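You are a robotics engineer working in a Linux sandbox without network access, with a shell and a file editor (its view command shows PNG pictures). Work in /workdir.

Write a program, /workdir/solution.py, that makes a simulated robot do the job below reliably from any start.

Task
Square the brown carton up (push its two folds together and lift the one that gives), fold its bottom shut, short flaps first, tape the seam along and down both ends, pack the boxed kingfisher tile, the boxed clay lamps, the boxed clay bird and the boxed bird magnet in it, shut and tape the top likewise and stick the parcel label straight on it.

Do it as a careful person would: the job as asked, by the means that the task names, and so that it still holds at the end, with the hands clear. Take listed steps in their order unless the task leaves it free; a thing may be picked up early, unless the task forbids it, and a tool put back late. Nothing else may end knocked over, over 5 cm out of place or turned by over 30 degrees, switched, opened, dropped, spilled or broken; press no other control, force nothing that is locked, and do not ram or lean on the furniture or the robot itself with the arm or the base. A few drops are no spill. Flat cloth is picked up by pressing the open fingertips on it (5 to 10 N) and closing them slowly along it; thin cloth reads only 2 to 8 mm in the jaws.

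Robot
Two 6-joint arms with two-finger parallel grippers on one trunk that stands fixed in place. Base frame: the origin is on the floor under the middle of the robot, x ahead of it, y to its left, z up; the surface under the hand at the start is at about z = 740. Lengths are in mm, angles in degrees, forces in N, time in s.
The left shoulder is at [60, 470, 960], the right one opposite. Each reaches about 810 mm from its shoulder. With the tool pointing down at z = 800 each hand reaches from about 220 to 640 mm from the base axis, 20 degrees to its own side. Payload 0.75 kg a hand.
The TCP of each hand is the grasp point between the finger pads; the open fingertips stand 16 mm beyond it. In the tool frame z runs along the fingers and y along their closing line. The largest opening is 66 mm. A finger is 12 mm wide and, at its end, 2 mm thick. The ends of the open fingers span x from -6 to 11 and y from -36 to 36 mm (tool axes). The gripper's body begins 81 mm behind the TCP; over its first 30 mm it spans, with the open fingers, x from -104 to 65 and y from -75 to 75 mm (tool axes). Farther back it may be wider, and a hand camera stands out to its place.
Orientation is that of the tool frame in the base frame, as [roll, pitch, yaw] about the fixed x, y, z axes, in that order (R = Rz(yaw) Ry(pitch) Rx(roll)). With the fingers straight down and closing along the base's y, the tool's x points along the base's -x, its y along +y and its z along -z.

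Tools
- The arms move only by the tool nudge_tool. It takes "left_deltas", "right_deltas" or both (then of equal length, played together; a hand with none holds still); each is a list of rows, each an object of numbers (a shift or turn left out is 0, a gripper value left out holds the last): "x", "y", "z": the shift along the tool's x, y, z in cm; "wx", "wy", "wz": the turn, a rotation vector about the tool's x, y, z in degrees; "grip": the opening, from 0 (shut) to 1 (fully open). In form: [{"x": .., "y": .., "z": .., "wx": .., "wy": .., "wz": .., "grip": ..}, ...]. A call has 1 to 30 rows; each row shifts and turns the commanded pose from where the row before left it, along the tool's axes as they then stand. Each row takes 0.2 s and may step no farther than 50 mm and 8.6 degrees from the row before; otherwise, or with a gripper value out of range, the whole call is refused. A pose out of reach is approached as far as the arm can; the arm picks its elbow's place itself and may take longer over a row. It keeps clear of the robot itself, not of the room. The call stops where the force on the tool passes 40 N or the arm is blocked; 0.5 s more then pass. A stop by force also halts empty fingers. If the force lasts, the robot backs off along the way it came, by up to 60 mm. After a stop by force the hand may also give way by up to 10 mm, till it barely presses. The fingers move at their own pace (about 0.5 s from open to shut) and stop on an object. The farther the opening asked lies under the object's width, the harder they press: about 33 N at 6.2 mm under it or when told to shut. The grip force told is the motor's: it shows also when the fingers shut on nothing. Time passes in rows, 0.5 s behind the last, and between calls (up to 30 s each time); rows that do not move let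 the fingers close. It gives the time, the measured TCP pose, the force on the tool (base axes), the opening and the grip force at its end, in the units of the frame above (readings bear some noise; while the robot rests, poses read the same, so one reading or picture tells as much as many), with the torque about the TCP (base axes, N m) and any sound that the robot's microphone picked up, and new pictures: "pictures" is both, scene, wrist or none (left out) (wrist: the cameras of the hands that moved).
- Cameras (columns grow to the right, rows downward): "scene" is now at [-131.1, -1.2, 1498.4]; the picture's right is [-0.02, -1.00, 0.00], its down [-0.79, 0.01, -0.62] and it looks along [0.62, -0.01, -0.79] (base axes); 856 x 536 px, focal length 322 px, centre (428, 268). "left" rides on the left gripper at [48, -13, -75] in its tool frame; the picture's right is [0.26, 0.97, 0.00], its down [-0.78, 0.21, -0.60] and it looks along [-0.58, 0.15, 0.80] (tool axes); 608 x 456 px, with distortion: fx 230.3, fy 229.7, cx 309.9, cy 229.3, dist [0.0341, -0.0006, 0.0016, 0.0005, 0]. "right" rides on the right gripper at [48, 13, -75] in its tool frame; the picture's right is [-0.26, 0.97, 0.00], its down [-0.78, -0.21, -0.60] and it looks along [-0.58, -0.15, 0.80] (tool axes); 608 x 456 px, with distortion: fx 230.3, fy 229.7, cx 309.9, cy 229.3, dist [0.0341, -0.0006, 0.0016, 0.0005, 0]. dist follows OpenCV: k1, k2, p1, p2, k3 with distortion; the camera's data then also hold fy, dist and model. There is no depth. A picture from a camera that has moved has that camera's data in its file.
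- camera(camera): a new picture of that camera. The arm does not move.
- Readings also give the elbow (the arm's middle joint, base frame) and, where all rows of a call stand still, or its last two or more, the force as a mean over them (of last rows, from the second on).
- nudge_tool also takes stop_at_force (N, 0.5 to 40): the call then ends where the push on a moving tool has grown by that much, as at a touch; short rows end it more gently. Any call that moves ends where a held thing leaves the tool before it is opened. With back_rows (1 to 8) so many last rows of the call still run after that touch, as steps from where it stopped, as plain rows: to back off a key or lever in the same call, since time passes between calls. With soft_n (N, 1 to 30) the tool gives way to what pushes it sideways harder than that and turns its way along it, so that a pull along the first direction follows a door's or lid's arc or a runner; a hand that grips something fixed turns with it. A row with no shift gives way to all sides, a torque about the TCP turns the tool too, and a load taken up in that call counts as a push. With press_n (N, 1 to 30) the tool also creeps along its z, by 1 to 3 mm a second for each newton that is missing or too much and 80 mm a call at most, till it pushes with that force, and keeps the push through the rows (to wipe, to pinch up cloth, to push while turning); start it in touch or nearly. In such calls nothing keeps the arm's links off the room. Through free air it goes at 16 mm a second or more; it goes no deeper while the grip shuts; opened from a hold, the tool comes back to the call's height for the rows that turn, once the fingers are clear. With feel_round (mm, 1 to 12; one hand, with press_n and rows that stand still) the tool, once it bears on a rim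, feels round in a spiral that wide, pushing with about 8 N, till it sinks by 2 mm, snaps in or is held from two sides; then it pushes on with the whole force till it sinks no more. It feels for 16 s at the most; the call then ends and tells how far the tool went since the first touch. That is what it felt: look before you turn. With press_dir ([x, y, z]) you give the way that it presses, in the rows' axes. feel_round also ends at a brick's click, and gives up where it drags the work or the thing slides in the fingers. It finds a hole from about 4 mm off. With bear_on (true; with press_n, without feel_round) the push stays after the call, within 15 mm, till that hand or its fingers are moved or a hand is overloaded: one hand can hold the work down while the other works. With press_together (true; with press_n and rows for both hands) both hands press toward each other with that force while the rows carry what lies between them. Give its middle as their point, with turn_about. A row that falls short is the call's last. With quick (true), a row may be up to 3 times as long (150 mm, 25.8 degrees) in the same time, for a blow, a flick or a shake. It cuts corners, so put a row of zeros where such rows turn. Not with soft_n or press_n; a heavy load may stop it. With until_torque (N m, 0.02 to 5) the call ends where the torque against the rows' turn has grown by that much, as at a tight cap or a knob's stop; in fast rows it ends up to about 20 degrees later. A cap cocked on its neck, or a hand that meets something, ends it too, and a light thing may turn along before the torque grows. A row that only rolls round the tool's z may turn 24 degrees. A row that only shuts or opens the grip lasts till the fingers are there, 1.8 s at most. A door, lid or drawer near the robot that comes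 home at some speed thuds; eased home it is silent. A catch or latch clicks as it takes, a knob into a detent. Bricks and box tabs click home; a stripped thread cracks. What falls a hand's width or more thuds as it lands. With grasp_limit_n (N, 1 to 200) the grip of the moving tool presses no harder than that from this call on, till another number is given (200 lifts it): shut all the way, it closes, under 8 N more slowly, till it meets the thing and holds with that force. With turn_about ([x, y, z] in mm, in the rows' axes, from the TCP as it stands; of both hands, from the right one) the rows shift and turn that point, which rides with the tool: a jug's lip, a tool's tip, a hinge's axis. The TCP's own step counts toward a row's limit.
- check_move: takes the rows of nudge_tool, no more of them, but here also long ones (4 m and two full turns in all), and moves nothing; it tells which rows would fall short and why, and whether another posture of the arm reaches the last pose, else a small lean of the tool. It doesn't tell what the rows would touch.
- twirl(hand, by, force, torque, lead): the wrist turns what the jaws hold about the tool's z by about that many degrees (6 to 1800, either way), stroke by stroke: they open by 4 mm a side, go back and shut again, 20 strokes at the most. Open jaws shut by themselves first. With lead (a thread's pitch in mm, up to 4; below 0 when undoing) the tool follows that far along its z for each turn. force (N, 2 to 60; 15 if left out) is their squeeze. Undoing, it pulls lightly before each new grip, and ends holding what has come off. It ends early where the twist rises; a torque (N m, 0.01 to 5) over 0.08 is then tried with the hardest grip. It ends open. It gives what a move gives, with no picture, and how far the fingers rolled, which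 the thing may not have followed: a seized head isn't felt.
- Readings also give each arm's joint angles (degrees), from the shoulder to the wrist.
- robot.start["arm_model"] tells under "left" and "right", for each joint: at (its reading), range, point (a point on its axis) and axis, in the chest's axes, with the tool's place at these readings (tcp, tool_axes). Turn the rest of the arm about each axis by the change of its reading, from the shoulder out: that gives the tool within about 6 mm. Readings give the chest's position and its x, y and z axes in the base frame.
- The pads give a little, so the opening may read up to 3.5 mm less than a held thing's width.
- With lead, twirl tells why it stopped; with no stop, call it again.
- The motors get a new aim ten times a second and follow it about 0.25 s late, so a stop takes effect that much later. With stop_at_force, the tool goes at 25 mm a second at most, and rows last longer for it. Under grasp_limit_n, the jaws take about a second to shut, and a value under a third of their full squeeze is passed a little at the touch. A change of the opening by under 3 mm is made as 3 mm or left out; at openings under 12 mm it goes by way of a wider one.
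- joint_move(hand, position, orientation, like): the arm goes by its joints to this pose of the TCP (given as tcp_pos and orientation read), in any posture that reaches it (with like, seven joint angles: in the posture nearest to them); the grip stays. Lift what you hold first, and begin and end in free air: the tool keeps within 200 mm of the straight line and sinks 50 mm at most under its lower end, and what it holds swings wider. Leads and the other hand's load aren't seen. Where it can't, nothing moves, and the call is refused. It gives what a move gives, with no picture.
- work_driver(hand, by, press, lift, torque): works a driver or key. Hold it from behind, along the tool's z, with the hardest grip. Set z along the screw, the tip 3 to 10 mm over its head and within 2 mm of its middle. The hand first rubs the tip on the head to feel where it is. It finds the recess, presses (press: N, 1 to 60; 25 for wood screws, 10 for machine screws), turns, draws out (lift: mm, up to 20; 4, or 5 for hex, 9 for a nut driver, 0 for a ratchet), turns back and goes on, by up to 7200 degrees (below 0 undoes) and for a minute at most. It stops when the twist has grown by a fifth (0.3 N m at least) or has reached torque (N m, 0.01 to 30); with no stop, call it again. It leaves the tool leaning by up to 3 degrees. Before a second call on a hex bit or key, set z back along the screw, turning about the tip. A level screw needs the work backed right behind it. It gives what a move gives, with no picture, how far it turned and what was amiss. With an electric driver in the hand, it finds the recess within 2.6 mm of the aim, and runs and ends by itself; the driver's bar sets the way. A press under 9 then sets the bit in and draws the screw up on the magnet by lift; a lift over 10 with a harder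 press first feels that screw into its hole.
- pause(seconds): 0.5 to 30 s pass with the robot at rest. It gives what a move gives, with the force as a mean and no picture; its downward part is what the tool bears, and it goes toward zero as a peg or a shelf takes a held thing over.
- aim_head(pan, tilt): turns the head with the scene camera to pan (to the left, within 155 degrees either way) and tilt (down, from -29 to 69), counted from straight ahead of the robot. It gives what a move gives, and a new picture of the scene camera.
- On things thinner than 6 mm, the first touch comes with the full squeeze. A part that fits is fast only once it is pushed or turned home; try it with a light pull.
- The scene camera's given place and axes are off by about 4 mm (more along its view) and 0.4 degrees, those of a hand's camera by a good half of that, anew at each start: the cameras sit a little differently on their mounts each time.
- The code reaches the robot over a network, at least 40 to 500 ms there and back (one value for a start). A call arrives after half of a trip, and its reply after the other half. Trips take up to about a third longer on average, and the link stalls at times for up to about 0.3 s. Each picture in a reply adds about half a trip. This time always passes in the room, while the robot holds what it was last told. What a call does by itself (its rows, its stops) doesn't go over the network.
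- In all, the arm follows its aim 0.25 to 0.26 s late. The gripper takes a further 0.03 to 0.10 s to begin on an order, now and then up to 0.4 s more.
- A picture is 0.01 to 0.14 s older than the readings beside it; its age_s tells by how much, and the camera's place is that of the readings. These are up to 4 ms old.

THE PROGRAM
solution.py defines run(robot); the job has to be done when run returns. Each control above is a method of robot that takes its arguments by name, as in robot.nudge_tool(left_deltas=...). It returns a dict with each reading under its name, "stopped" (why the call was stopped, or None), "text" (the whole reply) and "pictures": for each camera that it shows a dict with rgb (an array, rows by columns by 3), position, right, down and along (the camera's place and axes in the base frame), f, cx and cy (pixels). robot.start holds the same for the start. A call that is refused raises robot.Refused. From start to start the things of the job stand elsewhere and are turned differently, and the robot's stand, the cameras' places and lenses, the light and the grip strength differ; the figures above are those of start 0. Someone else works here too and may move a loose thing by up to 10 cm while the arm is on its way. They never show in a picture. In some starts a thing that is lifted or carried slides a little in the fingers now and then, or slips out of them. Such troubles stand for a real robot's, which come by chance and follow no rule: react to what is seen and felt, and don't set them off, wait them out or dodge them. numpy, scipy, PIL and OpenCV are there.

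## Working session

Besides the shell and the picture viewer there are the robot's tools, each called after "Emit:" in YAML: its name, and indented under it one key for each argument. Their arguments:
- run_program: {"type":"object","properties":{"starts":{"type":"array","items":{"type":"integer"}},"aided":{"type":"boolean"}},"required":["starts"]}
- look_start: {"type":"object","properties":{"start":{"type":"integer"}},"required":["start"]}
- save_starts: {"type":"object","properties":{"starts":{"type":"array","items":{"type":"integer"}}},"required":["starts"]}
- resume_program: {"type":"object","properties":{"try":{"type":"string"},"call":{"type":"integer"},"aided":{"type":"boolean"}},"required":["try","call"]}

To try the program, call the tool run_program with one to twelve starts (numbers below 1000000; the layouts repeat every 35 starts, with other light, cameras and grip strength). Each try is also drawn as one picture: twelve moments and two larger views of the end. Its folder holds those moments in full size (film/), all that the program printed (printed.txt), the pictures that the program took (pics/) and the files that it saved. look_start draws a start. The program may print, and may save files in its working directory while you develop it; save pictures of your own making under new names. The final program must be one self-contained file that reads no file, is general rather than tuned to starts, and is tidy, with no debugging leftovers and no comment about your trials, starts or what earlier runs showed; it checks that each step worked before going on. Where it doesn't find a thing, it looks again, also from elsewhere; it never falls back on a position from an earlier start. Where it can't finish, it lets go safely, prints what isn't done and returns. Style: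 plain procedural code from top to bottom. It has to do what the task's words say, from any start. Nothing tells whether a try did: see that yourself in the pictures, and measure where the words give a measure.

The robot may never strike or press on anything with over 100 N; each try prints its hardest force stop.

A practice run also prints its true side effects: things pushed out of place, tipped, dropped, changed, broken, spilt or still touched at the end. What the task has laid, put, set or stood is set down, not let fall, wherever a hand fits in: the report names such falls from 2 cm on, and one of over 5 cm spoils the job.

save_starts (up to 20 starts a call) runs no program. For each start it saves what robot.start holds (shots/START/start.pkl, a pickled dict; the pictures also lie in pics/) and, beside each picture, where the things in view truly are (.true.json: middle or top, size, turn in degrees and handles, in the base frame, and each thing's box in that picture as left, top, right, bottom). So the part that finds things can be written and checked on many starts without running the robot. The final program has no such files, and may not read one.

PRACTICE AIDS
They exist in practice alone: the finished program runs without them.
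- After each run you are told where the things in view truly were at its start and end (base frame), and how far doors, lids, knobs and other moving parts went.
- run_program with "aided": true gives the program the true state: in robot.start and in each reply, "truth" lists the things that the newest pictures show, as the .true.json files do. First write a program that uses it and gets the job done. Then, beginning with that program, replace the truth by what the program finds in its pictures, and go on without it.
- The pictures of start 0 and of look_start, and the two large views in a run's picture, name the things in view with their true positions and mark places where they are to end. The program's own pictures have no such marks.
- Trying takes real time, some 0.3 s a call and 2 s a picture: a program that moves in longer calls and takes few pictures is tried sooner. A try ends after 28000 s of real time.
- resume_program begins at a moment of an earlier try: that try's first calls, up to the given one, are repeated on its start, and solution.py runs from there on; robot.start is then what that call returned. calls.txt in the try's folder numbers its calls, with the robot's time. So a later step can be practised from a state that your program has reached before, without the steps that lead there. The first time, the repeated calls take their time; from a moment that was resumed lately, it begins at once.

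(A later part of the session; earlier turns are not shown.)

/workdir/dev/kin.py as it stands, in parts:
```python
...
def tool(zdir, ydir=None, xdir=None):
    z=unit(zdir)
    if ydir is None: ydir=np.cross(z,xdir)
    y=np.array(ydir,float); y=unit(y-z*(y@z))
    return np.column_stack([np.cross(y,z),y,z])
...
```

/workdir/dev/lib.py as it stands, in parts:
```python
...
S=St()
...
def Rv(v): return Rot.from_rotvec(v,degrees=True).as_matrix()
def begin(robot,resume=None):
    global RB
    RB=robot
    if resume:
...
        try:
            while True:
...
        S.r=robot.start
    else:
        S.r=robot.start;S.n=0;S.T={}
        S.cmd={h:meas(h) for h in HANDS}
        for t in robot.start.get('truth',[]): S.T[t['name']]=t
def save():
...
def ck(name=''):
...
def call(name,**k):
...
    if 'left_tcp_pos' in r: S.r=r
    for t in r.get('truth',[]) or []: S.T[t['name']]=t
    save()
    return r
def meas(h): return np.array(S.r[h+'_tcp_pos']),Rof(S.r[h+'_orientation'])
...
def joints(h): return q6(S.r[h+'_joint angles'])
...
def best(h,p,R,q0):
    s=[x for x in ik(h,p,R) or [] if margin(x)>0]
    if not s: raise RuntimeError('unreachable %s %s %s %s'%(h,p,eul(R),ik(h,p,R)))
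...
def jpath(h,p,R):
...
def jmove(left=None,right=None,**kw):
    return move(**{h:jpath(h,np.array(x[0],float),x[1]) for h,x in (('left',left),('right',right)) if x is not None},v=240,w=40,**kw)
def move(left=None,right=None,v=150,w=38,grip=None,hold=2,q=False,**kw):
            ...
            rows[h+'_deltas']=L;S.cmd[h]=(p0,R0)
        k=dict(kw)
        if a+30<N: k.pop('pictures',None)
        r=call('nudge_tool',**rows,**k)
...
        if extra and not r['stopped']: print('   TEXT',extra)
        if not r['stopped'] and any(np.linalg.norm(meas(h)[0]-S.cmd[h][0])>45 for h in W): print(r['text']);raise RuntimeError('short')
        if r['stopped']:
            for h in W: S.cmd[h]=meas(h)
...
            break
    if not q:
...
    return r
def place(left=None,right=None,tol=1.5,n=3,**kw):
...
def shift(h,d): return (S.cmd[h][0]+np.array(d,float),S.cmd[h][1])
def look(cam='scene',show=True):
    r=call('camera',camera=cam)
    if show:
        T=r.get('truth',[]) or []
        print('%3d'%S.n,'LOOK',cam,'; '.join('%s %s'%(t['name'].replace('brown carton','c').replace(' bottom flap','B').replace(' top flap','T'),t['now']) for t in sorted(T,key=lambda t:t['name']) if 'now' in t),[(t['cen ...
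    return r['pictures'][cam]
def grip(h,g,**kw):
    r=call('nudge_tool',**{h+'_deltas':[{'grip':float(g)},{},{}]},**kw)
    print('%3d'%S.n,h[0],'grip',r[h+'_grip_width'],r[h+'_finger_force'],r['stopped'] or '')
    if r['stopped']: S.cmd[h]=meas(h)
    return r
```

Emit:
resume_program:
  try: "runs/010_start1"
  call: 30

```text
start 1: the program crashed; ended at 81 s after 19 calls; force stops 0; side effects: sh gun is still touched; picture: runs/012_start1/film.png
truly, at the start (base frame, mm): brown carton middle [426.0, 110.0, 742.0], turned -88.0 degrees; boxed kingfisher tile middle [507.0, 516.0, 765.0], turned 157.0 degrees; brown carton inside top [382.0, 109.0, 818.0], turned -88.0 degrees; boxed clay lamps middle [310.0, 370.0, 767.0], turned 96.0 degrees; boxed clay bird middle [347.0, 485.0, 770.0], turned -3.0 degrees; boxed bird magnet middle [396.0, 339.0, 763.0], turned 55.0 degrees; parcel label middle [429.0, -378.0, 827.0], turned -92.0 degrees; brown carton back bottom flap middle [343.0, -43.0, 751.0], turned to 0.0 degrees (shut 90.0, open 0.0); brown carton back wall middle [432.0, -40.0, 751.0], turned to 178.0 degrees (shut 90.0, open 0.0); brown carton front bottom flap middle [338.0, 107.0, 742.0], turned to 0.0 degrees (shut 90.0, open 0.0); brown carton left bottom flap middle [340.0, 137.0, 748.0], turned to 0.0 degrees (shut 90.0, open 0.0); brown carton left wall middle [425.0, 140.0, 748.0], turned to 2.0 degrees (shut 90.0, open 0.0); brown carton back top flap middle [521.0, -36.0, 751.0], turned to 0.0 degrees (shut 90.0, open 0.0); brown carton front top flap middle [515.0, 114.0, 742.0], turned to 0.0 degrees (shut 90.0, open 0.0); brown carton left top flap middle [510.0, 144.0, 748.0], turned to 0.0 degrees (shut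 90.0, open 0.0); order ware board middle [430.0, 384.0, 746.0], turned -88.0 degrees
truly, at the end (base frame, mm): boxed kingfisher tile middle [507.0, 516.0, 765.0], turned 157.0 degrees; brown carton inside top [384.0, 102.0, 818.0], turned -87.0 degrees; boxed clay lamps middle [310.0, 370.0, 767.0], turned 96.0 degrees; boxed clay bird middle [347.0, 485.0, 770.0], turned -3.0 degrees; boxed bird magnet middle [396.0, 339.0, 763.0], turned 55.0 degrees; parcel label middle [429.0, -378.0, 827.0], turned -92.0 degrees; brown carton front top flap middle [517.0, 110.0, 742.0], turned to 0.0 degrees (shut 90.0, open 0.0); brown carton left top flap middle [512.0, 139.0, 748.0], turned to 0.0 degrees (shut 90.0, open 0.0); blue tape gun middle [383.0, -7.0, 924.0], turned -64.0 degrees; brown carton left wall middle [427.0, 135.0, 748.0], turned to 2.0 degrees (shut 90.0, open 0.0); brown carton back top flap middle [526.0, -40.0, 751.0], turned to 0.0 degrees (shut 90.0, open 0.0); brown carton left bottom flap middle [342.0, 130.0, 748.0], turned to 0.0 degrees (shut 90.0, open 0.0); brown carton front bottom flap middle [340.0, 100.0, 742.0], turned to 0.0 degrees (shut 90.0, open 0.0); brown carton back wall middle [437.0, -45.0, 751.0], turned to 178.0 degrees (shut 90.0, open 0.0); brown carton back bottom flap middle [348.0, -50.0, 751.0], turned to 0.1 degrees (shut 90.0, open 0.0); carton leaflet middle [745.0, 32.0, 873.0], turned -93.0 degrees
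truly, parts that move: brown carton back bottom flap turns from 90 (shut) to 0 (open) degrees: 0 at the start, 0 to 0.1 on the way, 0.1 at the end; brown carton back wall turns from 90 (shut) to 0 (open) degrees: 178 at the start, 178 to 178 on the way, 178 at the end; brown carton front bottom flap turns from 90 (shut) to 0 (open) degrees: 0 at the start, 0 to 0 on the way, 0 at the end; brown carton left bottom flap turns from 90 (shut) to 0 (open) degrees: 0 at the start, 0 to 0 on the way, 0 at the end; brown carton left wall turns from 90 (shut) to 0 (open) degrees: 2 at the start, 2 to 2 on the way, 2 at the end; brown carton back top flap turns from 90 (shut) to 0 (open) degrees: 0 at the start, 0 to 0 on the way, 0 at the end; brown carton front top flap turns from 90 (shut) to 0 (open) degrees: 0 at the start, 0 to 0 on the way, 0 at the end; brown carton left top flap turns from 90 (shut) to 0 (open) degrees: 0 at the start, 0 to 0 on the way, 0 at the end
 35 l at [494.1 105.5 771.8] err [ 5.1 -3.8 33.7] F [-9.4  7.7 16.9] g 66.0 
== CK 35 hold t 57.0
 38 r at [439.3 -80.2 950.2] err [ 0.9  0.4 22.1] F [-2.3 -3.4 12.9] g 21.8 
 39 r at [423.6 -49.  951.3] err [ 5.2 -3.  23.2] F [-0.2 -4.2 11.6] g 21.8 
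[-0.32, -0.3, -0.02]
 41 r at [418.2 -47.5 983.5] err [ -0.2  -1.5 -24.6] F [ 0.6  0.5 -7.9] g 21.8 
 45 r at [390.3   6.6 903.2] err [-0.4  2.  15. ] F [-0.8 -2.7  6.4] g 21.8 
 46 r at [372.6  37.4 901.7] err [ 1.9 -1.8 13.5] F [-0.8 -5.6  5.1] g 22.0 
[-0.55, -0.5, -0.04]
 48 r at [371.9  37.  941.6] err [  1.2  -2.2 -21.6] F [ 1.7  5.2 -8.4] g 21.8 
Traceback (most recent call last):
  File "solution.py", line 15, in run
    move(right=(P0+Z*25-Rg@tip,Rg),q=True)
    ~~~~^^^^^^^^^^^^^^^^^^^^^^^^^^^^^^^^^^
  File "/workdir/dev/lib.py", line 66, in move
    if s is None or margin(s)<-2: raise RuntimeError('unreachable %s %s %s %s'%(h,p,eul(R),s))
                                  ^^^^^^^^^^^^^^^^^^^^^^^^^^^^^^^^^^^^^^^^^^^^^^^^^^^^^^^^^^^^
RuntimeError: unreachable right [ 514.4 -200.9  915.3] [-90. -54. -60.] [  31.    30.5  124.9 -178.9   65.4   35.5]
```

```bash
cd /workdir; FROM=37 python3 dev/sheet.py 012 'left' 6 1.1 190 150 430 456
```

```text
/workdir/runs/012_start1 4
```

View /workdir/tmp/a.png

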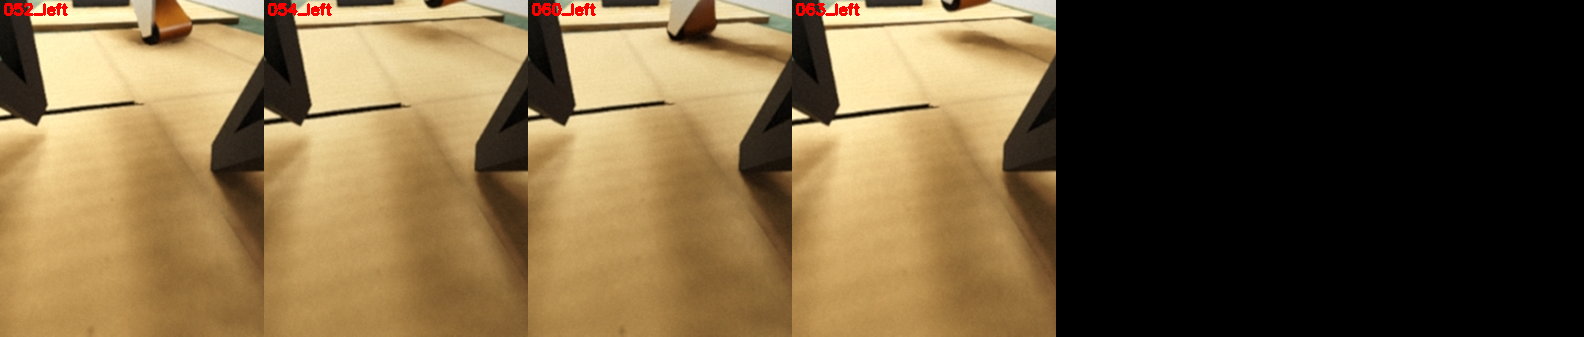

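```bash
cd /workdir; python3 - <<'EOF'
s=open('dev/lib.py').read()
s=s.replace("np.abs(x-q0).sum()+(200 if x[4]<0 else 0)","abs(x[3])")
s=s.replace("""        S.__dict__.update(pickle.load(open('/workdir/runs/%s/state_%d.pkl'%resume,'rb')))
""","""        f=open('/workdir/runs/%s/states.pkl'%resume[0],'rb');got=None
        try:
            while True:
                d=pickle.load(f)
                if d['n']==resume[1]: got=d
        except EOFError: pass
        S.__dict__.update(got)
""")
s=s.replace("""    d=dict(S.__dict__);d.pop('r')
    pickle.dump(d,open('state_%d.pkl'%S.n,'wb'));print""","""    save();print""")
s=s.replace("def ck(","""def save():
    d=dict(S.__dict__);d.pop('r');d['cmd']=dict(S.done)
    with open('states.pkl','ab') as f: pickle.dump(d,f)
def ck(""")
s=s.replace("""    r=getattr(RB,name)(**k);S.n+=1
""","""    r=getattr(RB,name)(**k);S.n+=1;S.done=dict(S.cmd)
""")
s=s.replace("""    for t in r.get('truth',[]) or []: S.T[t['name']]=t
    return r""","""    for t in r.get('truth',[]) or []: S.T[t['name']]=t
    save()
    return r""")
s=s.replace("""            for h in W: S.cmd[h]=meas(h)
""","""            for h in W: S.cmd[h]=meas(h)
            S.done=dict(S.cmd);save()
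""")
s=s.replace("(r['stopped'] or '')[-130:]","(r['stopped'] or '')[:75]")
open('dev/lib.py','w').write(s)
EOF
cat > solution.py <<'EOF'
import sys; sys.path.insert(0,'/workdir/dev')
from lib import *
def run(robot):
    begin(robot)
    G=np.array([427,-245,772.]);RG=Rz(-2)
    g=G+RG@[-42,-17,0];R=tool(-Z,Rz(2.5)@RG[:,1])
    jmove(right=(g+Z*70,R),left=([500,290,850],tool([0,-.3,-1],X-.4*Y)),q=True)
    place(right=(g,R),v=60,n=1)
    grip('right',0)
    move(right=[shift('right',Z*40),shift('right',Z*180)],v=80,q=True)
    tip=np.array([-183.5,-33.5,-9])
    first=True
    for az,lean,dz,P0,run_ in ((50,-37,18,[420,-40,764.],30),(50,20,18,[400,-20,764.],-40),(85,30,18,[440,140,764.],80),(50,75,18,[420,-40,764.],30)):
        t=Rz(az)@X;d=np.cross(Z,t)
        Rg=Rv(-t*lean)@tool(t,xdir=Z);P0=np.array(P0)
        if first: jmove(right=(P0+Z*80-Rg@tip,Rg),q=True);first=False;ck('gun')
        move(right=(P0+Z*35-Rg@tip,Rg),q=True)
        move(right=shift('right',-Z*60),v=25,stop_at_force=5)
        move(right=shift('right',-Z*dz),v=25,hold=5)
        r=move(right=shift('right',d*run_),v=30);print(r['right_moment'],joints('right'))
        r=move(right=shift('right',Z*(dz+55)),v=60)
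        look('left',False)
EOF
```

```text
(no output)
```

Emit:
run_program:
  starts: [1]

```text
start 1: the program crashed; ended at 31 s after 12 calls; force stops 0; side effects: sh gun is still touched; picture: runs/013_start1/film.png
truly, at the start (base frame, mm): brown carton middle [426.0, 110.0, 742.0], turned -88.0 degrees; boxed kingfisher tile middle [507.0, 516.0, 765.0], turned 157.0 degrees; brown carton inside top [382.0, 109.0, 818.0], turned -88.0 degrees; boxed clay lamps middle [310.0, 370.0, 767.0], turned 96.0 degrees; boxed clay bird middle [347.0, 485.0, 770.0], turned -3.0 degrees; boxed bird magnet middle [396.0, 339.0, 763.0], turned 55.0 degrees; parcel label middle [429.0, -378.0, 827.0], turned -92.0 degrees; brown carton back bottom flap middle [343.0, -43.0, 751.0], turned to 0.0 degrees (shut 90.0, open 0.0); brown carton back wall middle [432.0, -40.0, 751.0], turned to 178.0 degrees (shut 90.0, open 0.0); brown carton front bottom flap middle [338.0, 107.0, 742.0], turned to 0.0 degrees (shut 90.0, open 0.0); brown carton left bottom flap middle [340.0, 137.0, 748.0], turned to 0.0 degrees (shut 90.0, open 0.0); brown carton left wall middle [425.0, 140.0, 748.0], turned to 2.0 degrees (shut 90.0, open 0.0); brown carton back top flap middle [521.0, -36.0, 751.0], turned to 0.0 degrees (shut 90.0, open 0.0); brown carton front top flap middle [515.0, 114.0, 742.0], turned to 0.0 degrees (shut 90.0, open 0.0); brown carton left top flap middle [510.0, 144.0, 748.0], turned to 0.0 degrees (shut 90.0, open 0.0); order ware board middle [430.0, 384.0, 746.0], turned -88.0 degrees
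truly, at the end (base frame, mm): brown carton middle [426.0, 110.0, 742.0], turned -88.0 degrees; boxed kingfisher tile middle [507.0, 516.0, 765.0], turned 157.0 degrees; brown carton inside top [382.0, 109.0, 818.0], turned -88.0 degrees; boxed clay lamps middle [310.0, 370.0, 767.0], turned 96.0 degrees; boxed clay bird middle [347.0, 485.0, 770.0], turned -3.0 degrees; boxed bird magnet middle [396.0, 339.0, 763.0], turned 55.0 degrees; parcel label middle [429.0, -378.0, 827.0], turned -92.0 degrees; blue tape gun middle [490.0, -104.0, 872.0], turned 139.0 degrees; order ware board middle [430.0, 384.0, 746.0], turned -88.0 degrees; brown carton back top flap middle [521.0, -36.0, 751.0], turned to 0.4 degrees (shut 90.0, open 0.0); brown carton left top flap middle [510.0, 144.0, 748.0], turned to 0.0 degrees (shut 90.0, open 0.0); brown carton back wall middle [432.0, -40.0, 751.0], turned to 178.0 degrees (shut 90.0, open 0.0); brown carton left wall middle [425.0, 140.0, 748.0], turned to 2.0 degrees (shut 90.0, open 0.0); brown carton front top flap middle [515.0, 114.0, 742.0], turned to 0.0 degrees (shut 90.0, open 0.0); brown carton back bottom flap middle [343.0, -43.0, 751.0], turned to 0.0 degrees (shut 90.0, open 0.0); brown carton left bottom flap middle [340.0, 137.0, 748.0], turned to 0.0 degrees (shut 90.0, open 0.0)
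truly, parts that move: brown carton back bottom flap turns from 90 (shut) to 0 (open) degrees: 0 at the start, 0 to 0 on the way, 0 at the end; brown carton back wall turns from 90 (shut) to 0 (open) degrees: 178 at the start, 178 to 178 on the way, 178 at the end; brown carton front bottom flap turns from 90 (shut) to 0 (open) degrees: 0 at the start, 0 to 0 on the way, 0 at the end; brown carton left bottom flap turns from 90 (shut) to 0 (open) degrees: 0 at the start, 0 to 0 on the way, 0 at the end; brown carton left wall turns from 90 (shut) to 0 (open) degrees: 2 at the start, 2 to 2 on the way, 2 at the end; brown carton back top flap turns from 90 (shut) to 0 (open) degrees: 0 at the start, 0 to 0.4 on the way, 0.4 at the end; brown carton front top flap turns from 90 (shut) to 0 (open) degrees: 0 at the start, 0 to 0 on the way, 0 at the end; brown carton left top flap turns from 90 (shut) to 0 (open) degrees: 0 at the start, 0 to 0 on the way, 0 at the end
  3 r placed [ 386.  -257.5  774.2] off [1.6 3.  2.2] err [ 4.4  7.8 10.5] F [ 1.1  2.9 10.4] 
  4 r grip 21.8 33.2 
== CK 6 gun t 19.5
  8 r at [ 533.1 -121.1  878.6] err [0. 0. 0.] F [2.9 1.8 1.5] g 21.8 stopped in row 13 (right hand): the force on the tool changed by as much as
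  9 r at [ 534.7 -120.5  878. ] err [ 1.6  0.6 17.4] F [-1.7 -2.3  7.9] g 21.8 
 10 r at [ 517.2 -104.8  875.6] err [ 7.1 -3.  15. ] F [4.  1.5 8.3] g 21.8 
[0.18, 0.3, 0.01] [  33.3   44.1  108.3  -17.2  -65.6 -132.4]
 11 r at [ 507.6 -102.5  912.2] err [ -2.5  -0.7 -21.4] F [ 4.   3.  -8.3] g 21.8 
Traceback (most recent call last):
  File "solution.py", line 17, in run
    move(right=(P0+Z*35-Rg@tip,Rg),q=True)
    ~~~~^^^^^^^^^^^^^^^^^^^^^^^^^^^^^^^^^^
  File "/workdir/dev/lib.py", line 75, in move
    if s is None or margin(s)<-2: raise RuntimeError('unreachable %s %s %s %s'%(h,p,eul(R),s))
                                  ^^^^^^^^^^^^^^^^^^^^^^^^^^^^^^^^^^^^^^^^^^^^^^^^^^^^^^^^^^^^
RuntimeError: unreachable right [429.9 -33.8 964.4] [-83.2 -87.8 -46.9] [  49.6   26.8  115.4   -0.4  -52.5 -177.6]
```

```bash
cd /workdir; python3 dev/sheet.py 013 'left' 4 1.2 150 50 470 400
```

```text
/workdir/runs/013_start1 1
```

View /workdir/tmp/a.png

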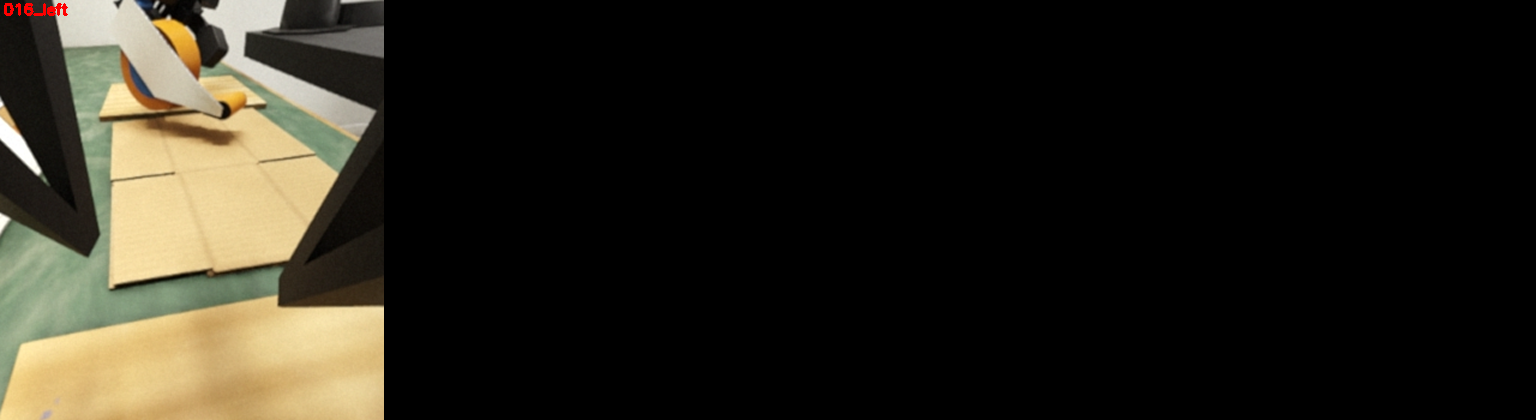

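```bash
cd /workdir && ls -la . dev runs tmp | head -100 && cat dev/lib.py && cat dev/kin.py && cat dev/cam.py && cat dev/sheet.py
```

```text
.:
total 44
drwxr-xr-x  9 agent agent 4096 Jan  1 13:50 .
drwxr-xr-x 22 root  root  4096 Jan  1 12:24 ..
drwxr-xr-x  3 agent agent 4096 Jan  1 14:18 dev
drwxr-xr-x  2 agent agent 4096 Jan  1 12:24 pics
drwxr-xr-x 13 agent agent 4096 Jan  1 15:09 runs
drwxr-xr-x 37 agent agent 4096 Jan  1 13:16 shots
-rw-r--r--  1 agent agent 1094 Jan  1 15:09 solution.py
drwxr-xr-x  3 agent agent 4096 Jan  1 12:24 start0
drwxr-xr-x  2 agent agent 4096 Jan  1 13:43 state
drwxr-xr-x  2 agent agent 4096 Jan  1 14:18 tmp

dev:
total 32
drwxr-xr-x 3 agent agent 4096 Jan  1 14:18 .
drwxr-xr-x 9 agent agent 4096 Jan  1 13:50 ..
drwxr-xr-x 2 agent agent 4096 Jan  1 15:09 __pycache__
-rw-r--r-- 1 agent agent 1439 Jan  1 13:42 cam.py
-rw-r--r-- 1 agent agent 2074 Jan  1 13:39 kin.py
-rw-r--r-- 1 agent agent 5803 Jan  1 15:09 lib.py
-rw-r--r-- 1 agent agent 1319 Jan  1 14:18 sheet.py

runs:
total 52
drwxr-xr-x 13 agent agent 4096 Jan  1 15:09 .
drwxr-xr-x  9 agent agent 4096 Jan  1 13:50 ..
drwxr-xr-x  4 agent agent 4096 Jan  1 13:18 003_start5
drwxr-xr-x  4 agent agent 4096 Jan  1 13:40 004_start5
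drwxr-xr-x  4 agent agent 4096 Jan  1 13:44 005_start1
drwxr-xr-x  4 agent agent 4096 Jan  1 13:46 006_start1
drwxr-xr-x  4 agent agent 4096 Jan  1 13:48 007_start1
drwxr-xr-x  4 agent agent 4096 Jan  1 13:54 008_start1
drwxr-xr-x  4 agent agent 4096 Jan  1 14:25 009_start1
drwxr-xr-x  4 agent agent 4096 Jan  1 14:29 010_start1
drwxr-xr-x  4 agent agent 4096 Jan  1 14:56 011_start1
drwxr-xr-x  4 agent agent 4096 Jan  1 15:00 012_start1
drwxr-xr-x  4 agent agent 4096 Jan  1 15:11 013_start1

tmp:
total 1176
drwxr-xr-x 2 agent agent   4096 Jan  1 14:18 .
drwxr-xr-x 9 agent agent   4096 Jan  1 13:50 ..
-rw-r--r-- 1 agent agent 226121 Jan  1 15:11 a.png
-rw-r--r-- 1 agent agent 959462 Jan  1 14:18 b.png
-rw-r--r-- 1 agent agent   1190 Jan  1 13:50 t.py
import pickle, os, time
from cam import *
np.set_printoptions(precision=1,suppress=True,linewidth=220)
HANDS=('left','right')
Z=np.array([0,0,1.]);X=np.array([1.,0,0]);Y=np.array([0,1.,0])
class St: pass
S=St()
def rv(R): return Rot.from_matrix(R).as_rotvec(degrees=True)
def Rv(v): return Rot.from_rotvec(v,degrees=True).as_matrix()
def begin(robot,resume=None):
    global RB
    RB=robot
    if resume:
        f=open('/workdir/runs/%s/states.pkl'%resume[0],'rb');got=None
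        try:
            while True:
                d=pickle.load(f)
                if d['n']==resume[1]: got=d
        except EOFError: pass
        S.__dict__.update(got)
        S.r=robot.start
    else:
        S.r=robot.start;S.n=0;S.T={}
        S.cmd={h:meas(h) for h in HANDS}
        for t in robot.start.get('truth',[]): S.T[t['name']]=t
def save():
    d=dict(S.__dict__);d.pop('r');d['cmd']=dict(S.done)
    with open('states.pkl','ab') as f: pickle.dump(d,f)
def ck(name=''):
    save();print('== CK',S.n,name,'t',S.r['time'])
def call(name,**k):
    r=getattr(RB,name)(**k);S.n+=1;S.done=dict(S.cmd)
    if 'left_tcp_pos' in r: S.r=r
    for t in r.get('truth',[]) or []: S.T[t['name']]=t
    save()
    return r
def meas(h): return np.array(S.r[h+'_tcp_pos']),Rof(S.r[h+'_orientation'])
def force(h): return np.array(S.r[h+'_contact_force'])
def joints(h): return q6(S.r[h+'_joint angles'])
def near(h,p,R,q0):
    s=ik(h,p,R)
    if s is None: return None
    s=[q0+(x-q0+180)%360-180 for x in s]
    return min(s,key=lambda x:np.abs(x-q0).sum())
def best(h,p,R,q0):
    s=[x for x in ik(h,p,R) or [] if margin(x)>0]
    if not s: raise RuntimeError('unreachable %s %s %s %s'%(h,p,eul(R),ik(h,p,R)))
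    return min(s,key=lambda x:abs(x[3]))
def jpath(h,p,R):
    q0=near(h,*S.cmd[h],joints(h));q1=best(h,p,R,q0)
    n=1
    while True:
        P=[fk(h,q0+(q1-q0)*k/n) for k in range(n+1)]
        if all(np.linalg.norm(a[0]-b[0])<45 and np.linalg.norm(rv(a[1].T@b[1]))<7.5 for a,b in zip(P,P[1:])) and np.abs(q1-q0).max()/n<10: return P[1:]
        n+=1
def jmove(left=None,right=None,**kw):
    return move(**{h:jpath(h,np.array(x[0],float),x[1]) for h,x in (('left',left),('right',right)) if x is not None},v=240,w=40,**kw)
def move(left=None,right=None,v=150,w=38,grip=None,hold=2,q=False,**kw):
    W={h:(x if isinstance(x,list) else [x]) for h,x in (('left',left),('right',right)) if x is not None}
    m=max(len(x) for x in W.values());P={h:[] for h in W};cur=dict(S.cmd)
    for i in range(m):
        tg={}
        for h in W:
            p,R=W[h][min(i,len(W[h])-1)][:2]
            tg[h]=(cur[h][0] if p is None else np.array(p,float),cur[h][1] if R is None else R)
        n=int(max(max(1,np.ceil(np.linalg.norm(tg[h][0]-cur[h][0])/(v*.2)),np.ceil(np.linalg.norm(rv(cur[h][1].T@tg[h][1]))/(w*.2))) for h in W))
        for h in W:
            d=rv(cur[h][1].T@tg[h][1])
            for k in range(1,n+1): P[h].append((cur[h][0]+(tg[h][0]-cur[h][0])*k/n,cur[h][1]@Rv(d*k/n)))
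            cur[h]=tg[h]
    for h in W:
        s=joints(h)
        for p,R in P[h]:
            s=near(h,p,R,s)
            if s is None or margin(s)<-2: raise RuntimeError('unreachable %s %s %s %s'%(h,p,eul(R),s))
        P[h]+=[P[h][-1]]*hold
    N=len(P[h])
    for a in range(0,N,30):
        rows={}
        for h in W:
            p0,R0=S.cmd[h];L=[]
            for p,R in P[h][a:a+30]:
                d=R0.T@(p-p0)/10;t=rv(R0.T@R)
                L.append({k:round(float(x),5) for k,x in zip(('x','y','z','wx','wy','wz'),np.r_[d,t])});p0,R0=p,R
            if grip and h in grip and a==0: L[0]['grip']=float(grip[h])
            rows[h+'_deltas']=L;S.cmd[h]=(p0,R0)
        k=dict(kw)
        if a+30<N: k.pop('pictures',None)
        r=call('nudge_tool',**rows,**k)
        extra=[l for l in r['text'].split('\n') if not l.startswith(('time','left','right','chest','head','stops so'))]
        if extra and not r['stopped']: print('   TEXT',extra)
        if not r['stopped'] and any(np.linalg.norm(meas(h)[0]-S.cmd[h][0])>45 for h in W): print(r['text']);raise RuntimeError('short')
        if r['stopped']:
            for h in W: S.cmd[h]=meas(h)
            S.done=dict(S.cmd);save()
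            break
    if not q:
        for h in W: print('%3d'%S.n,h[0],'at',meas(h)[0],'err',meas(h)[0]-S.cmd[h][0],'F',force(h),'g',r[h+'_grip_width'],(r['stopped'] or '')[:75])
    return r
def place(left=None,right=None,tol=1.5,n=3,**kw):
    W={h:x for h,x in (('left',left),('right',right)) if x is not None}
    q=kw.pop('q',False)
    r=move(**W,q=True,**kw);kw.pop('grip',None)
    W={h:(x[-1] if isinstance(x,list) else x) for h,x in W.items()}
    for i in range(n):
        if r['stopped']: break
        U={h:(S.cmd[h][0]+np.array(W[h][0])-meas(h)[0],W[h][1]@meas(h)[1].T@S.cmd[h][1]) for h in W if np.linalg.norm(meas(h)[0]-W[h][0])>tol}
        if not U: break
        r=move(**U,q=True,**kw)
    if not q:
        for h in W: print('%3d'%S.n,h[0],'placed',meas(h)[0],'off',meas(h)[0]-W[h][0],'err',meas(h)[0]-S.cmd[h][0],'F',force(h),(r['stopped'] or '')[:75])
    return r
def shift(h,d): return (S.cmd[h][0]+np.array(d,float),S.cmd[h][1])
def look(cam='scene',show=True):
    r=call('camera',camera=cam)
    if show:
        T=r.get('truth',[]) or []
        print('%3d'%S.n,'LOOK',cam,'; '.join('%s %s'%(t['name'].replace('brown carton','c').replace(' bottom flap','B').replace(' top flap','T'),t['now']) for t in sorted(T,key=lambda t:t['name']) if 'now' in t),[(t['centre'],t['yaw'],t['tilt']) for t in T if t['name']=='brown carton'])
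    return r['pictures'][cam]
def grip(h,g,**kw):
    r=call('nudge_tool',**{h+'_deltas':[{'grip':float(g)},{},{}]},**kw)
    print('%3d'%S.n,h[0],'grip',r[h+'_grip_width'],r[h+'_finger_force'],r['stopped'] or '')
    if r['stopped']: S.cmd[h]=meas(h)
    return r
import numpy as np
from scipy.spatial.transform import Rotation as Rot
SH={'left':np.array([60.,470,960]),'right':np.array([60.,-470,960])}
SG={'left':-1,'right':1}
L1=305.85;A1=11.23;L2=300.;L3=199.7
LO=np.array([-175,-104,2,-175,-105,-175.]);HI=np.array([175,70,178,175,126,175.])
def Rx(a):
    a=np.radians(a);c,s=np.cos(a),np.sin(a);return np.array([[1,0,0],[0,c,-s],[0,s,c]])
def Ry(a):
    a=np.radians(a);c,s=np.cos(a),np.sin(a);return np.array([[c,0,s],[0,1,0],[-s,0,c]])
def Rz(a):
    a=np.radians(a);c,s=np.cos(a),np.sin(a);return np.array([[c,-s,0],[s,c,0],[0,0,1]])
def Rof(o): return Rot.from_euler('xyz', o, degrees=True).as_matrix()
def eul(R): return Rot.from_matrix(R).as_euler('xyz',degrees=True)
def unit(v):
    v=np.array(v,float);return v/np.linalg.norm(v)
def tool(zdir, ydir=None, xdir=None):
    z=unit(zdir)
    if ydir is None: ydir=np.cross(z,xdir)
    y=np.array(ydir,float); y=unit(y-z*(y@z))
    return np.column_stack([np.cross(y,z),y,z])
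def q6(q7): return np.array([q7[i] for i in (0,1,3,4,5,6)],float)
def fk(h,q,all=False):
    s=SG[h];R1=Rz(s*q[0])
    e=SH[h]+R1@Ry(q[1]+A1)@[0,0,L1]
    R3=R1@Ry(q[1]+q[2]);w=e+R3@[0,0,L2]
    R=R3@Rz(s*q[3])@Ry(q[4])@Rz(s*q[5])
    p=w+R[:,2]*L3
    return (p,R,e,w) if all else (p,R)
def ik(h,p,R):
    """both wrist solutions, elbow up; None if out of reach"""
    s=SG[h];w=np.array(p,float)-R[:,2]*L3-SH[h]
    az=np.degrees(np.arctan2(w[1],w[0]));r=np.hypot(w[0],w[1]);d=np.linalg.norm(w)
    c=(d*d-L1*L1-L2*L2)/(2*L1*L2)
    if abs(c)>1: return None
    b=np.degrees(np.arccos(c))
    a=np.degrees(np.arctan2(r,w[2]))-np.degrees(np.arctan2(L2*np.sin(np.radians(b)),L1+L2*c))
    q2=a-A1;q3=b+A1
    M=(Rz(az)@Ry(q2+q3)).T@R
    q5=np.degrees(np.arccos(np.clip(M[2,2],-1,1)))
    q4=np.degrees(np.arctan2(M[1,2],M[0,2]));q6_=np.degrees(np.arctan2(M[2,1],-M[2,0]))
    wr=lambda x:(x+180)%360-180
    return [np.array([s*az,q2,q3,s*q4,q5,s*q6_]),np.array([s*az,q2,q3,s*wr(q4+180),-q5,s*wr(q6_+180)])]
def margin(q): return np.minimum(q-np.maximum(LO,[-175,-104,16,-175,-105,-175]),HI-q).min()
import numpy as np, json, cv2
from kin import *
def loadpic(path):
    c=json.load(open(path+'.json'))
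    c={k:(np.array(v) if isinstance(v,list) else v) for k,v in c.items()}
    c['rgb']=cv2.imread(path+'.png')[:,:,::-1].copy()
    return c
def camR(c):
    M=np.column_stack([c['right'],c['down'],c['along']]);u,_,v=np.linalg.svd(M);return u@v
def proj(c,P,R=None,t=None):
    R=camR(c) if R is None else R;t=c['position'] if t is None else t
    q=(np.atleast_2d(P)-t)@R
    x,y=q[:,0]/q[:,2],q[:,1]/q[:,2]
    if 'dist' in c:
        k1,k2,p1,p2,k3=c['dist'];r=x*x+y*y;g=1+k1*r+k2*r*r+k3*r**3
        x,y=x*g+2*p1*x*y+p2*(r+2*x*x),y*g+p1*(r+2*y*y)+2*p2*x*y
    return np.column_stack([c['cx']+c['f']*x,c['cy']+c.get('fy',c['f'])*y])
def ray(c,uv,R=None):
    R=camR(c) if R is None else R
    uv=np.atleast_2d(uv).astype(float)
    x0,y0=(uv[:,0]-c['cx'])/c['f'],(uv[:,1]-c['cy'])/c.get('fy',c['f']);x,y=x0,y0
    if 'dist' in c:
        k1,k2,p1,p2,k3=c['dist']
        for _ in range(8):
            r=x*x+y*y;g=1+k1*r+k2*r*r+k3*r**3
            x,y=(x0-2*p1*x*y-p2*(r+2*x*x))/g,(y0-p1*(r+2*y*y)-2*p2*x*y)/g
    return np.column_stack([x,y,np.ones_like(x)])@R.T
def onz(c,uv,z,R=None,t=None):
    t=c['position'] if t is None else t
    d=ray(c,uv,R);return t+d*((z-t[2])/d[:,2:3])
def corners(t):
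    s=np.array(t['size'])/2
    return np.array([[a,b,d] for a in(-1,1) for b in(-1,1) for d in(-1,1)])*s@Rz(t['yaw']).T+t['centre']
import sys,glob,cv2,numpy as np,os
# usage: sheet.py run pattern cols scale [x0 y0 x1 y1] ; env FROM/TO/ONLY pick pictures
run,pat,cols,sc=sys.argv[1],sys.argv[2],int(sys.argv[3]),float(sys.argv[4])
d=sorted(glob.glob('/workdir/runs/'+run+'*'))[-1]
fs=sorted(f for f in glob.glob(d+'/pics/*'+pat+'.png'))
num=lambda f:int(os.path.basename(f).split('_')[0])
fs=[f for f in fs if int(os.environ.get('FROM',1))<=num(f)<=int(os.environ.get('TO',1e9))]
if 'ONLY' in os.environ: fs=[fs[int(i)] for i in os.environ['ONLY'].split(',')]
ims=[]
for f in fs:
    im=cv2.imread(f)
    if 'scene' not in f and 'NOFLIP' not in os.environ: im=im[::-1,::-1]
    if len(sys.argv)>5:
        x0,y0,x1,y1=map(int,sys.argv[5:9]);im=im[y0:y1,x0:x1]
    im=cv2.resize(im,None,fx=sc,fy=sc,interpolation=cv2.INTER_AREA if sc<1 else cv2.INTER_CUBIC)
    if 'GAMMA' in os.environ: im=(255*(im/255.)**float(os.environ['GAMMA'])).astype('uint8')
    cv2.putText(im,os.path.basename(f)[:-4],(3,14),0,0.5,(0,0,255),2);ims.append(im)
H=max(i.shape[0] for i in ims);W=max(i.shape[1] for i in ims)
ims=[cv2.copyMakeBorder(i,0,H-i.shape[0],0,W-i.shape[1],cv2.BORDER_CONSTANT) for i in ims]
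while len(ims)%cols: ims.append(ims[0]*0)
cv2.imwrite('/workdir/tmp/a.png',np.vstack([np.hstack(ims[i:i+cols]) for i in range(0,len(ims),cols)]))
print(d,len(fs))
```

View /workdir/start0/pics/000_scene.png

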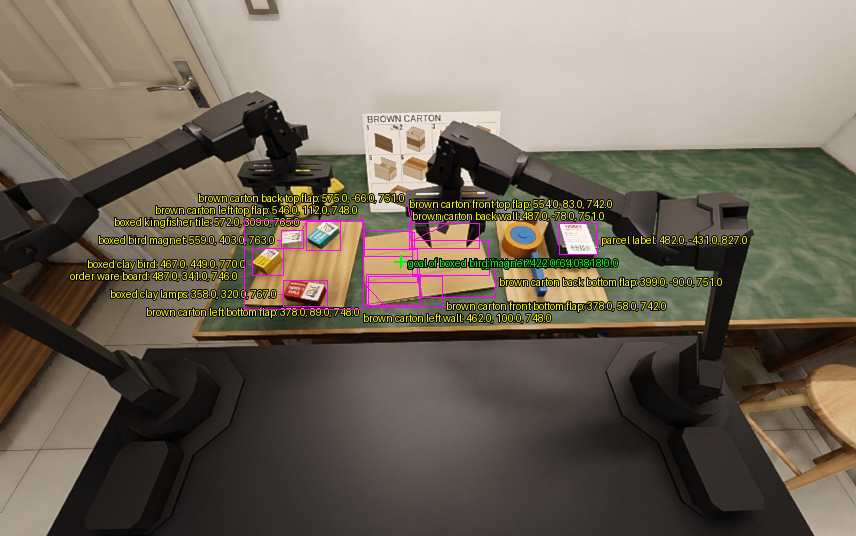

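```bash
cd /workdir && cat solution.py; for r in runs/*; do echo $r $(ls $r/pics | wc -l); done; python3 - <<'E'
import json
T=json.load(open('/workdir/shots/1/pics/000_scene.true.json')) if False else None
import glob
print(glob.glob('/workdir/shots/1/*'),glob.glob('/workdir/shots/1/*/*'))
E
```

```text
import sys; sys.path.insert(0,'/workdir/dev')
from lib import *
def run(robot):
    begin(robot)
    G=np.array([427,-245,772.]);RG=Rz(-2)
    g=G+RG@[-42,-17,0];R=tool(-Z,Rz(2.5)@RG[:,1])
    jmove(right=(g+Z*70,R),left=([500,290,850],tool([0,-.3,-1],X-.4*Y)),q=True)
    place(right=(g,R),v=60,n=1)
    grip('right',0)
    move(right=[shift('right',Z*40),shift('right',Z*180)],v=80,q=True)
    tip=np.array([-183.5,-33.5,-9])
    first=True
    for az,lean,dz,P0,run_ in ((50,-37,18,[420,-40,764.],30),(50,20,18,[400,-20,764.],-40),(85,30,18,[440,140,764.],80),(50,75,18,[420,-40,764.],30)):
        t=Rz(az)@X;d=np.cross(Z,t)
        Rg=Rv(-t*lean)@tool(t,xdir=Z);P0=np.array(P0)
        if first: jmove(right=(P0+Z*80-Rg@tip,Rg),q=True);first=False;ck('gun')
        move(right=(P0+Z*35-Rg@tip,Rg),q=True)
        move(right=shift('right',-Z*60),v=25,stop_at_force=5)
        move(right=shift('right',-Z*dz),v=25,hold=5)
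        r=move(right=shift('right',d*run_),v=30);print(r['right_moment'],joints('right'))
        r=move(right=shift('right',Z*(dz+55)),v=60)
        look('left',False)
runs/003_start5 24
runs/004_start5 22
runs/005_start1 16
runs/006_start1 18
runs/007_start1 14
runs/008_start1 36
runs/009_start1 50
runs/010_start1 28
runs/011_start1 24
runs/012_start1 10
runs/013_start1 8
['/workdir/shots/1/start.pkl', '/workdir/shots/1/pics'] ['/workdir/shots/1/pics/000_scene.png', '/workdir/shots/1/pics/000_left.json', '/workdir/shots/1/pics/000_left.png', '/workdir/shots/1/pics/000_scene.json', '/workdir/shots/1/pics/000_scene.true.json', '/workdir/shots/1/pics/000_right.true.json', '/workdir/shots/1/pics/000_right.png', '/workdir/shots/1/pics/000_left.true.json', '/workdir/shots/1/pics/000_right.json']
```

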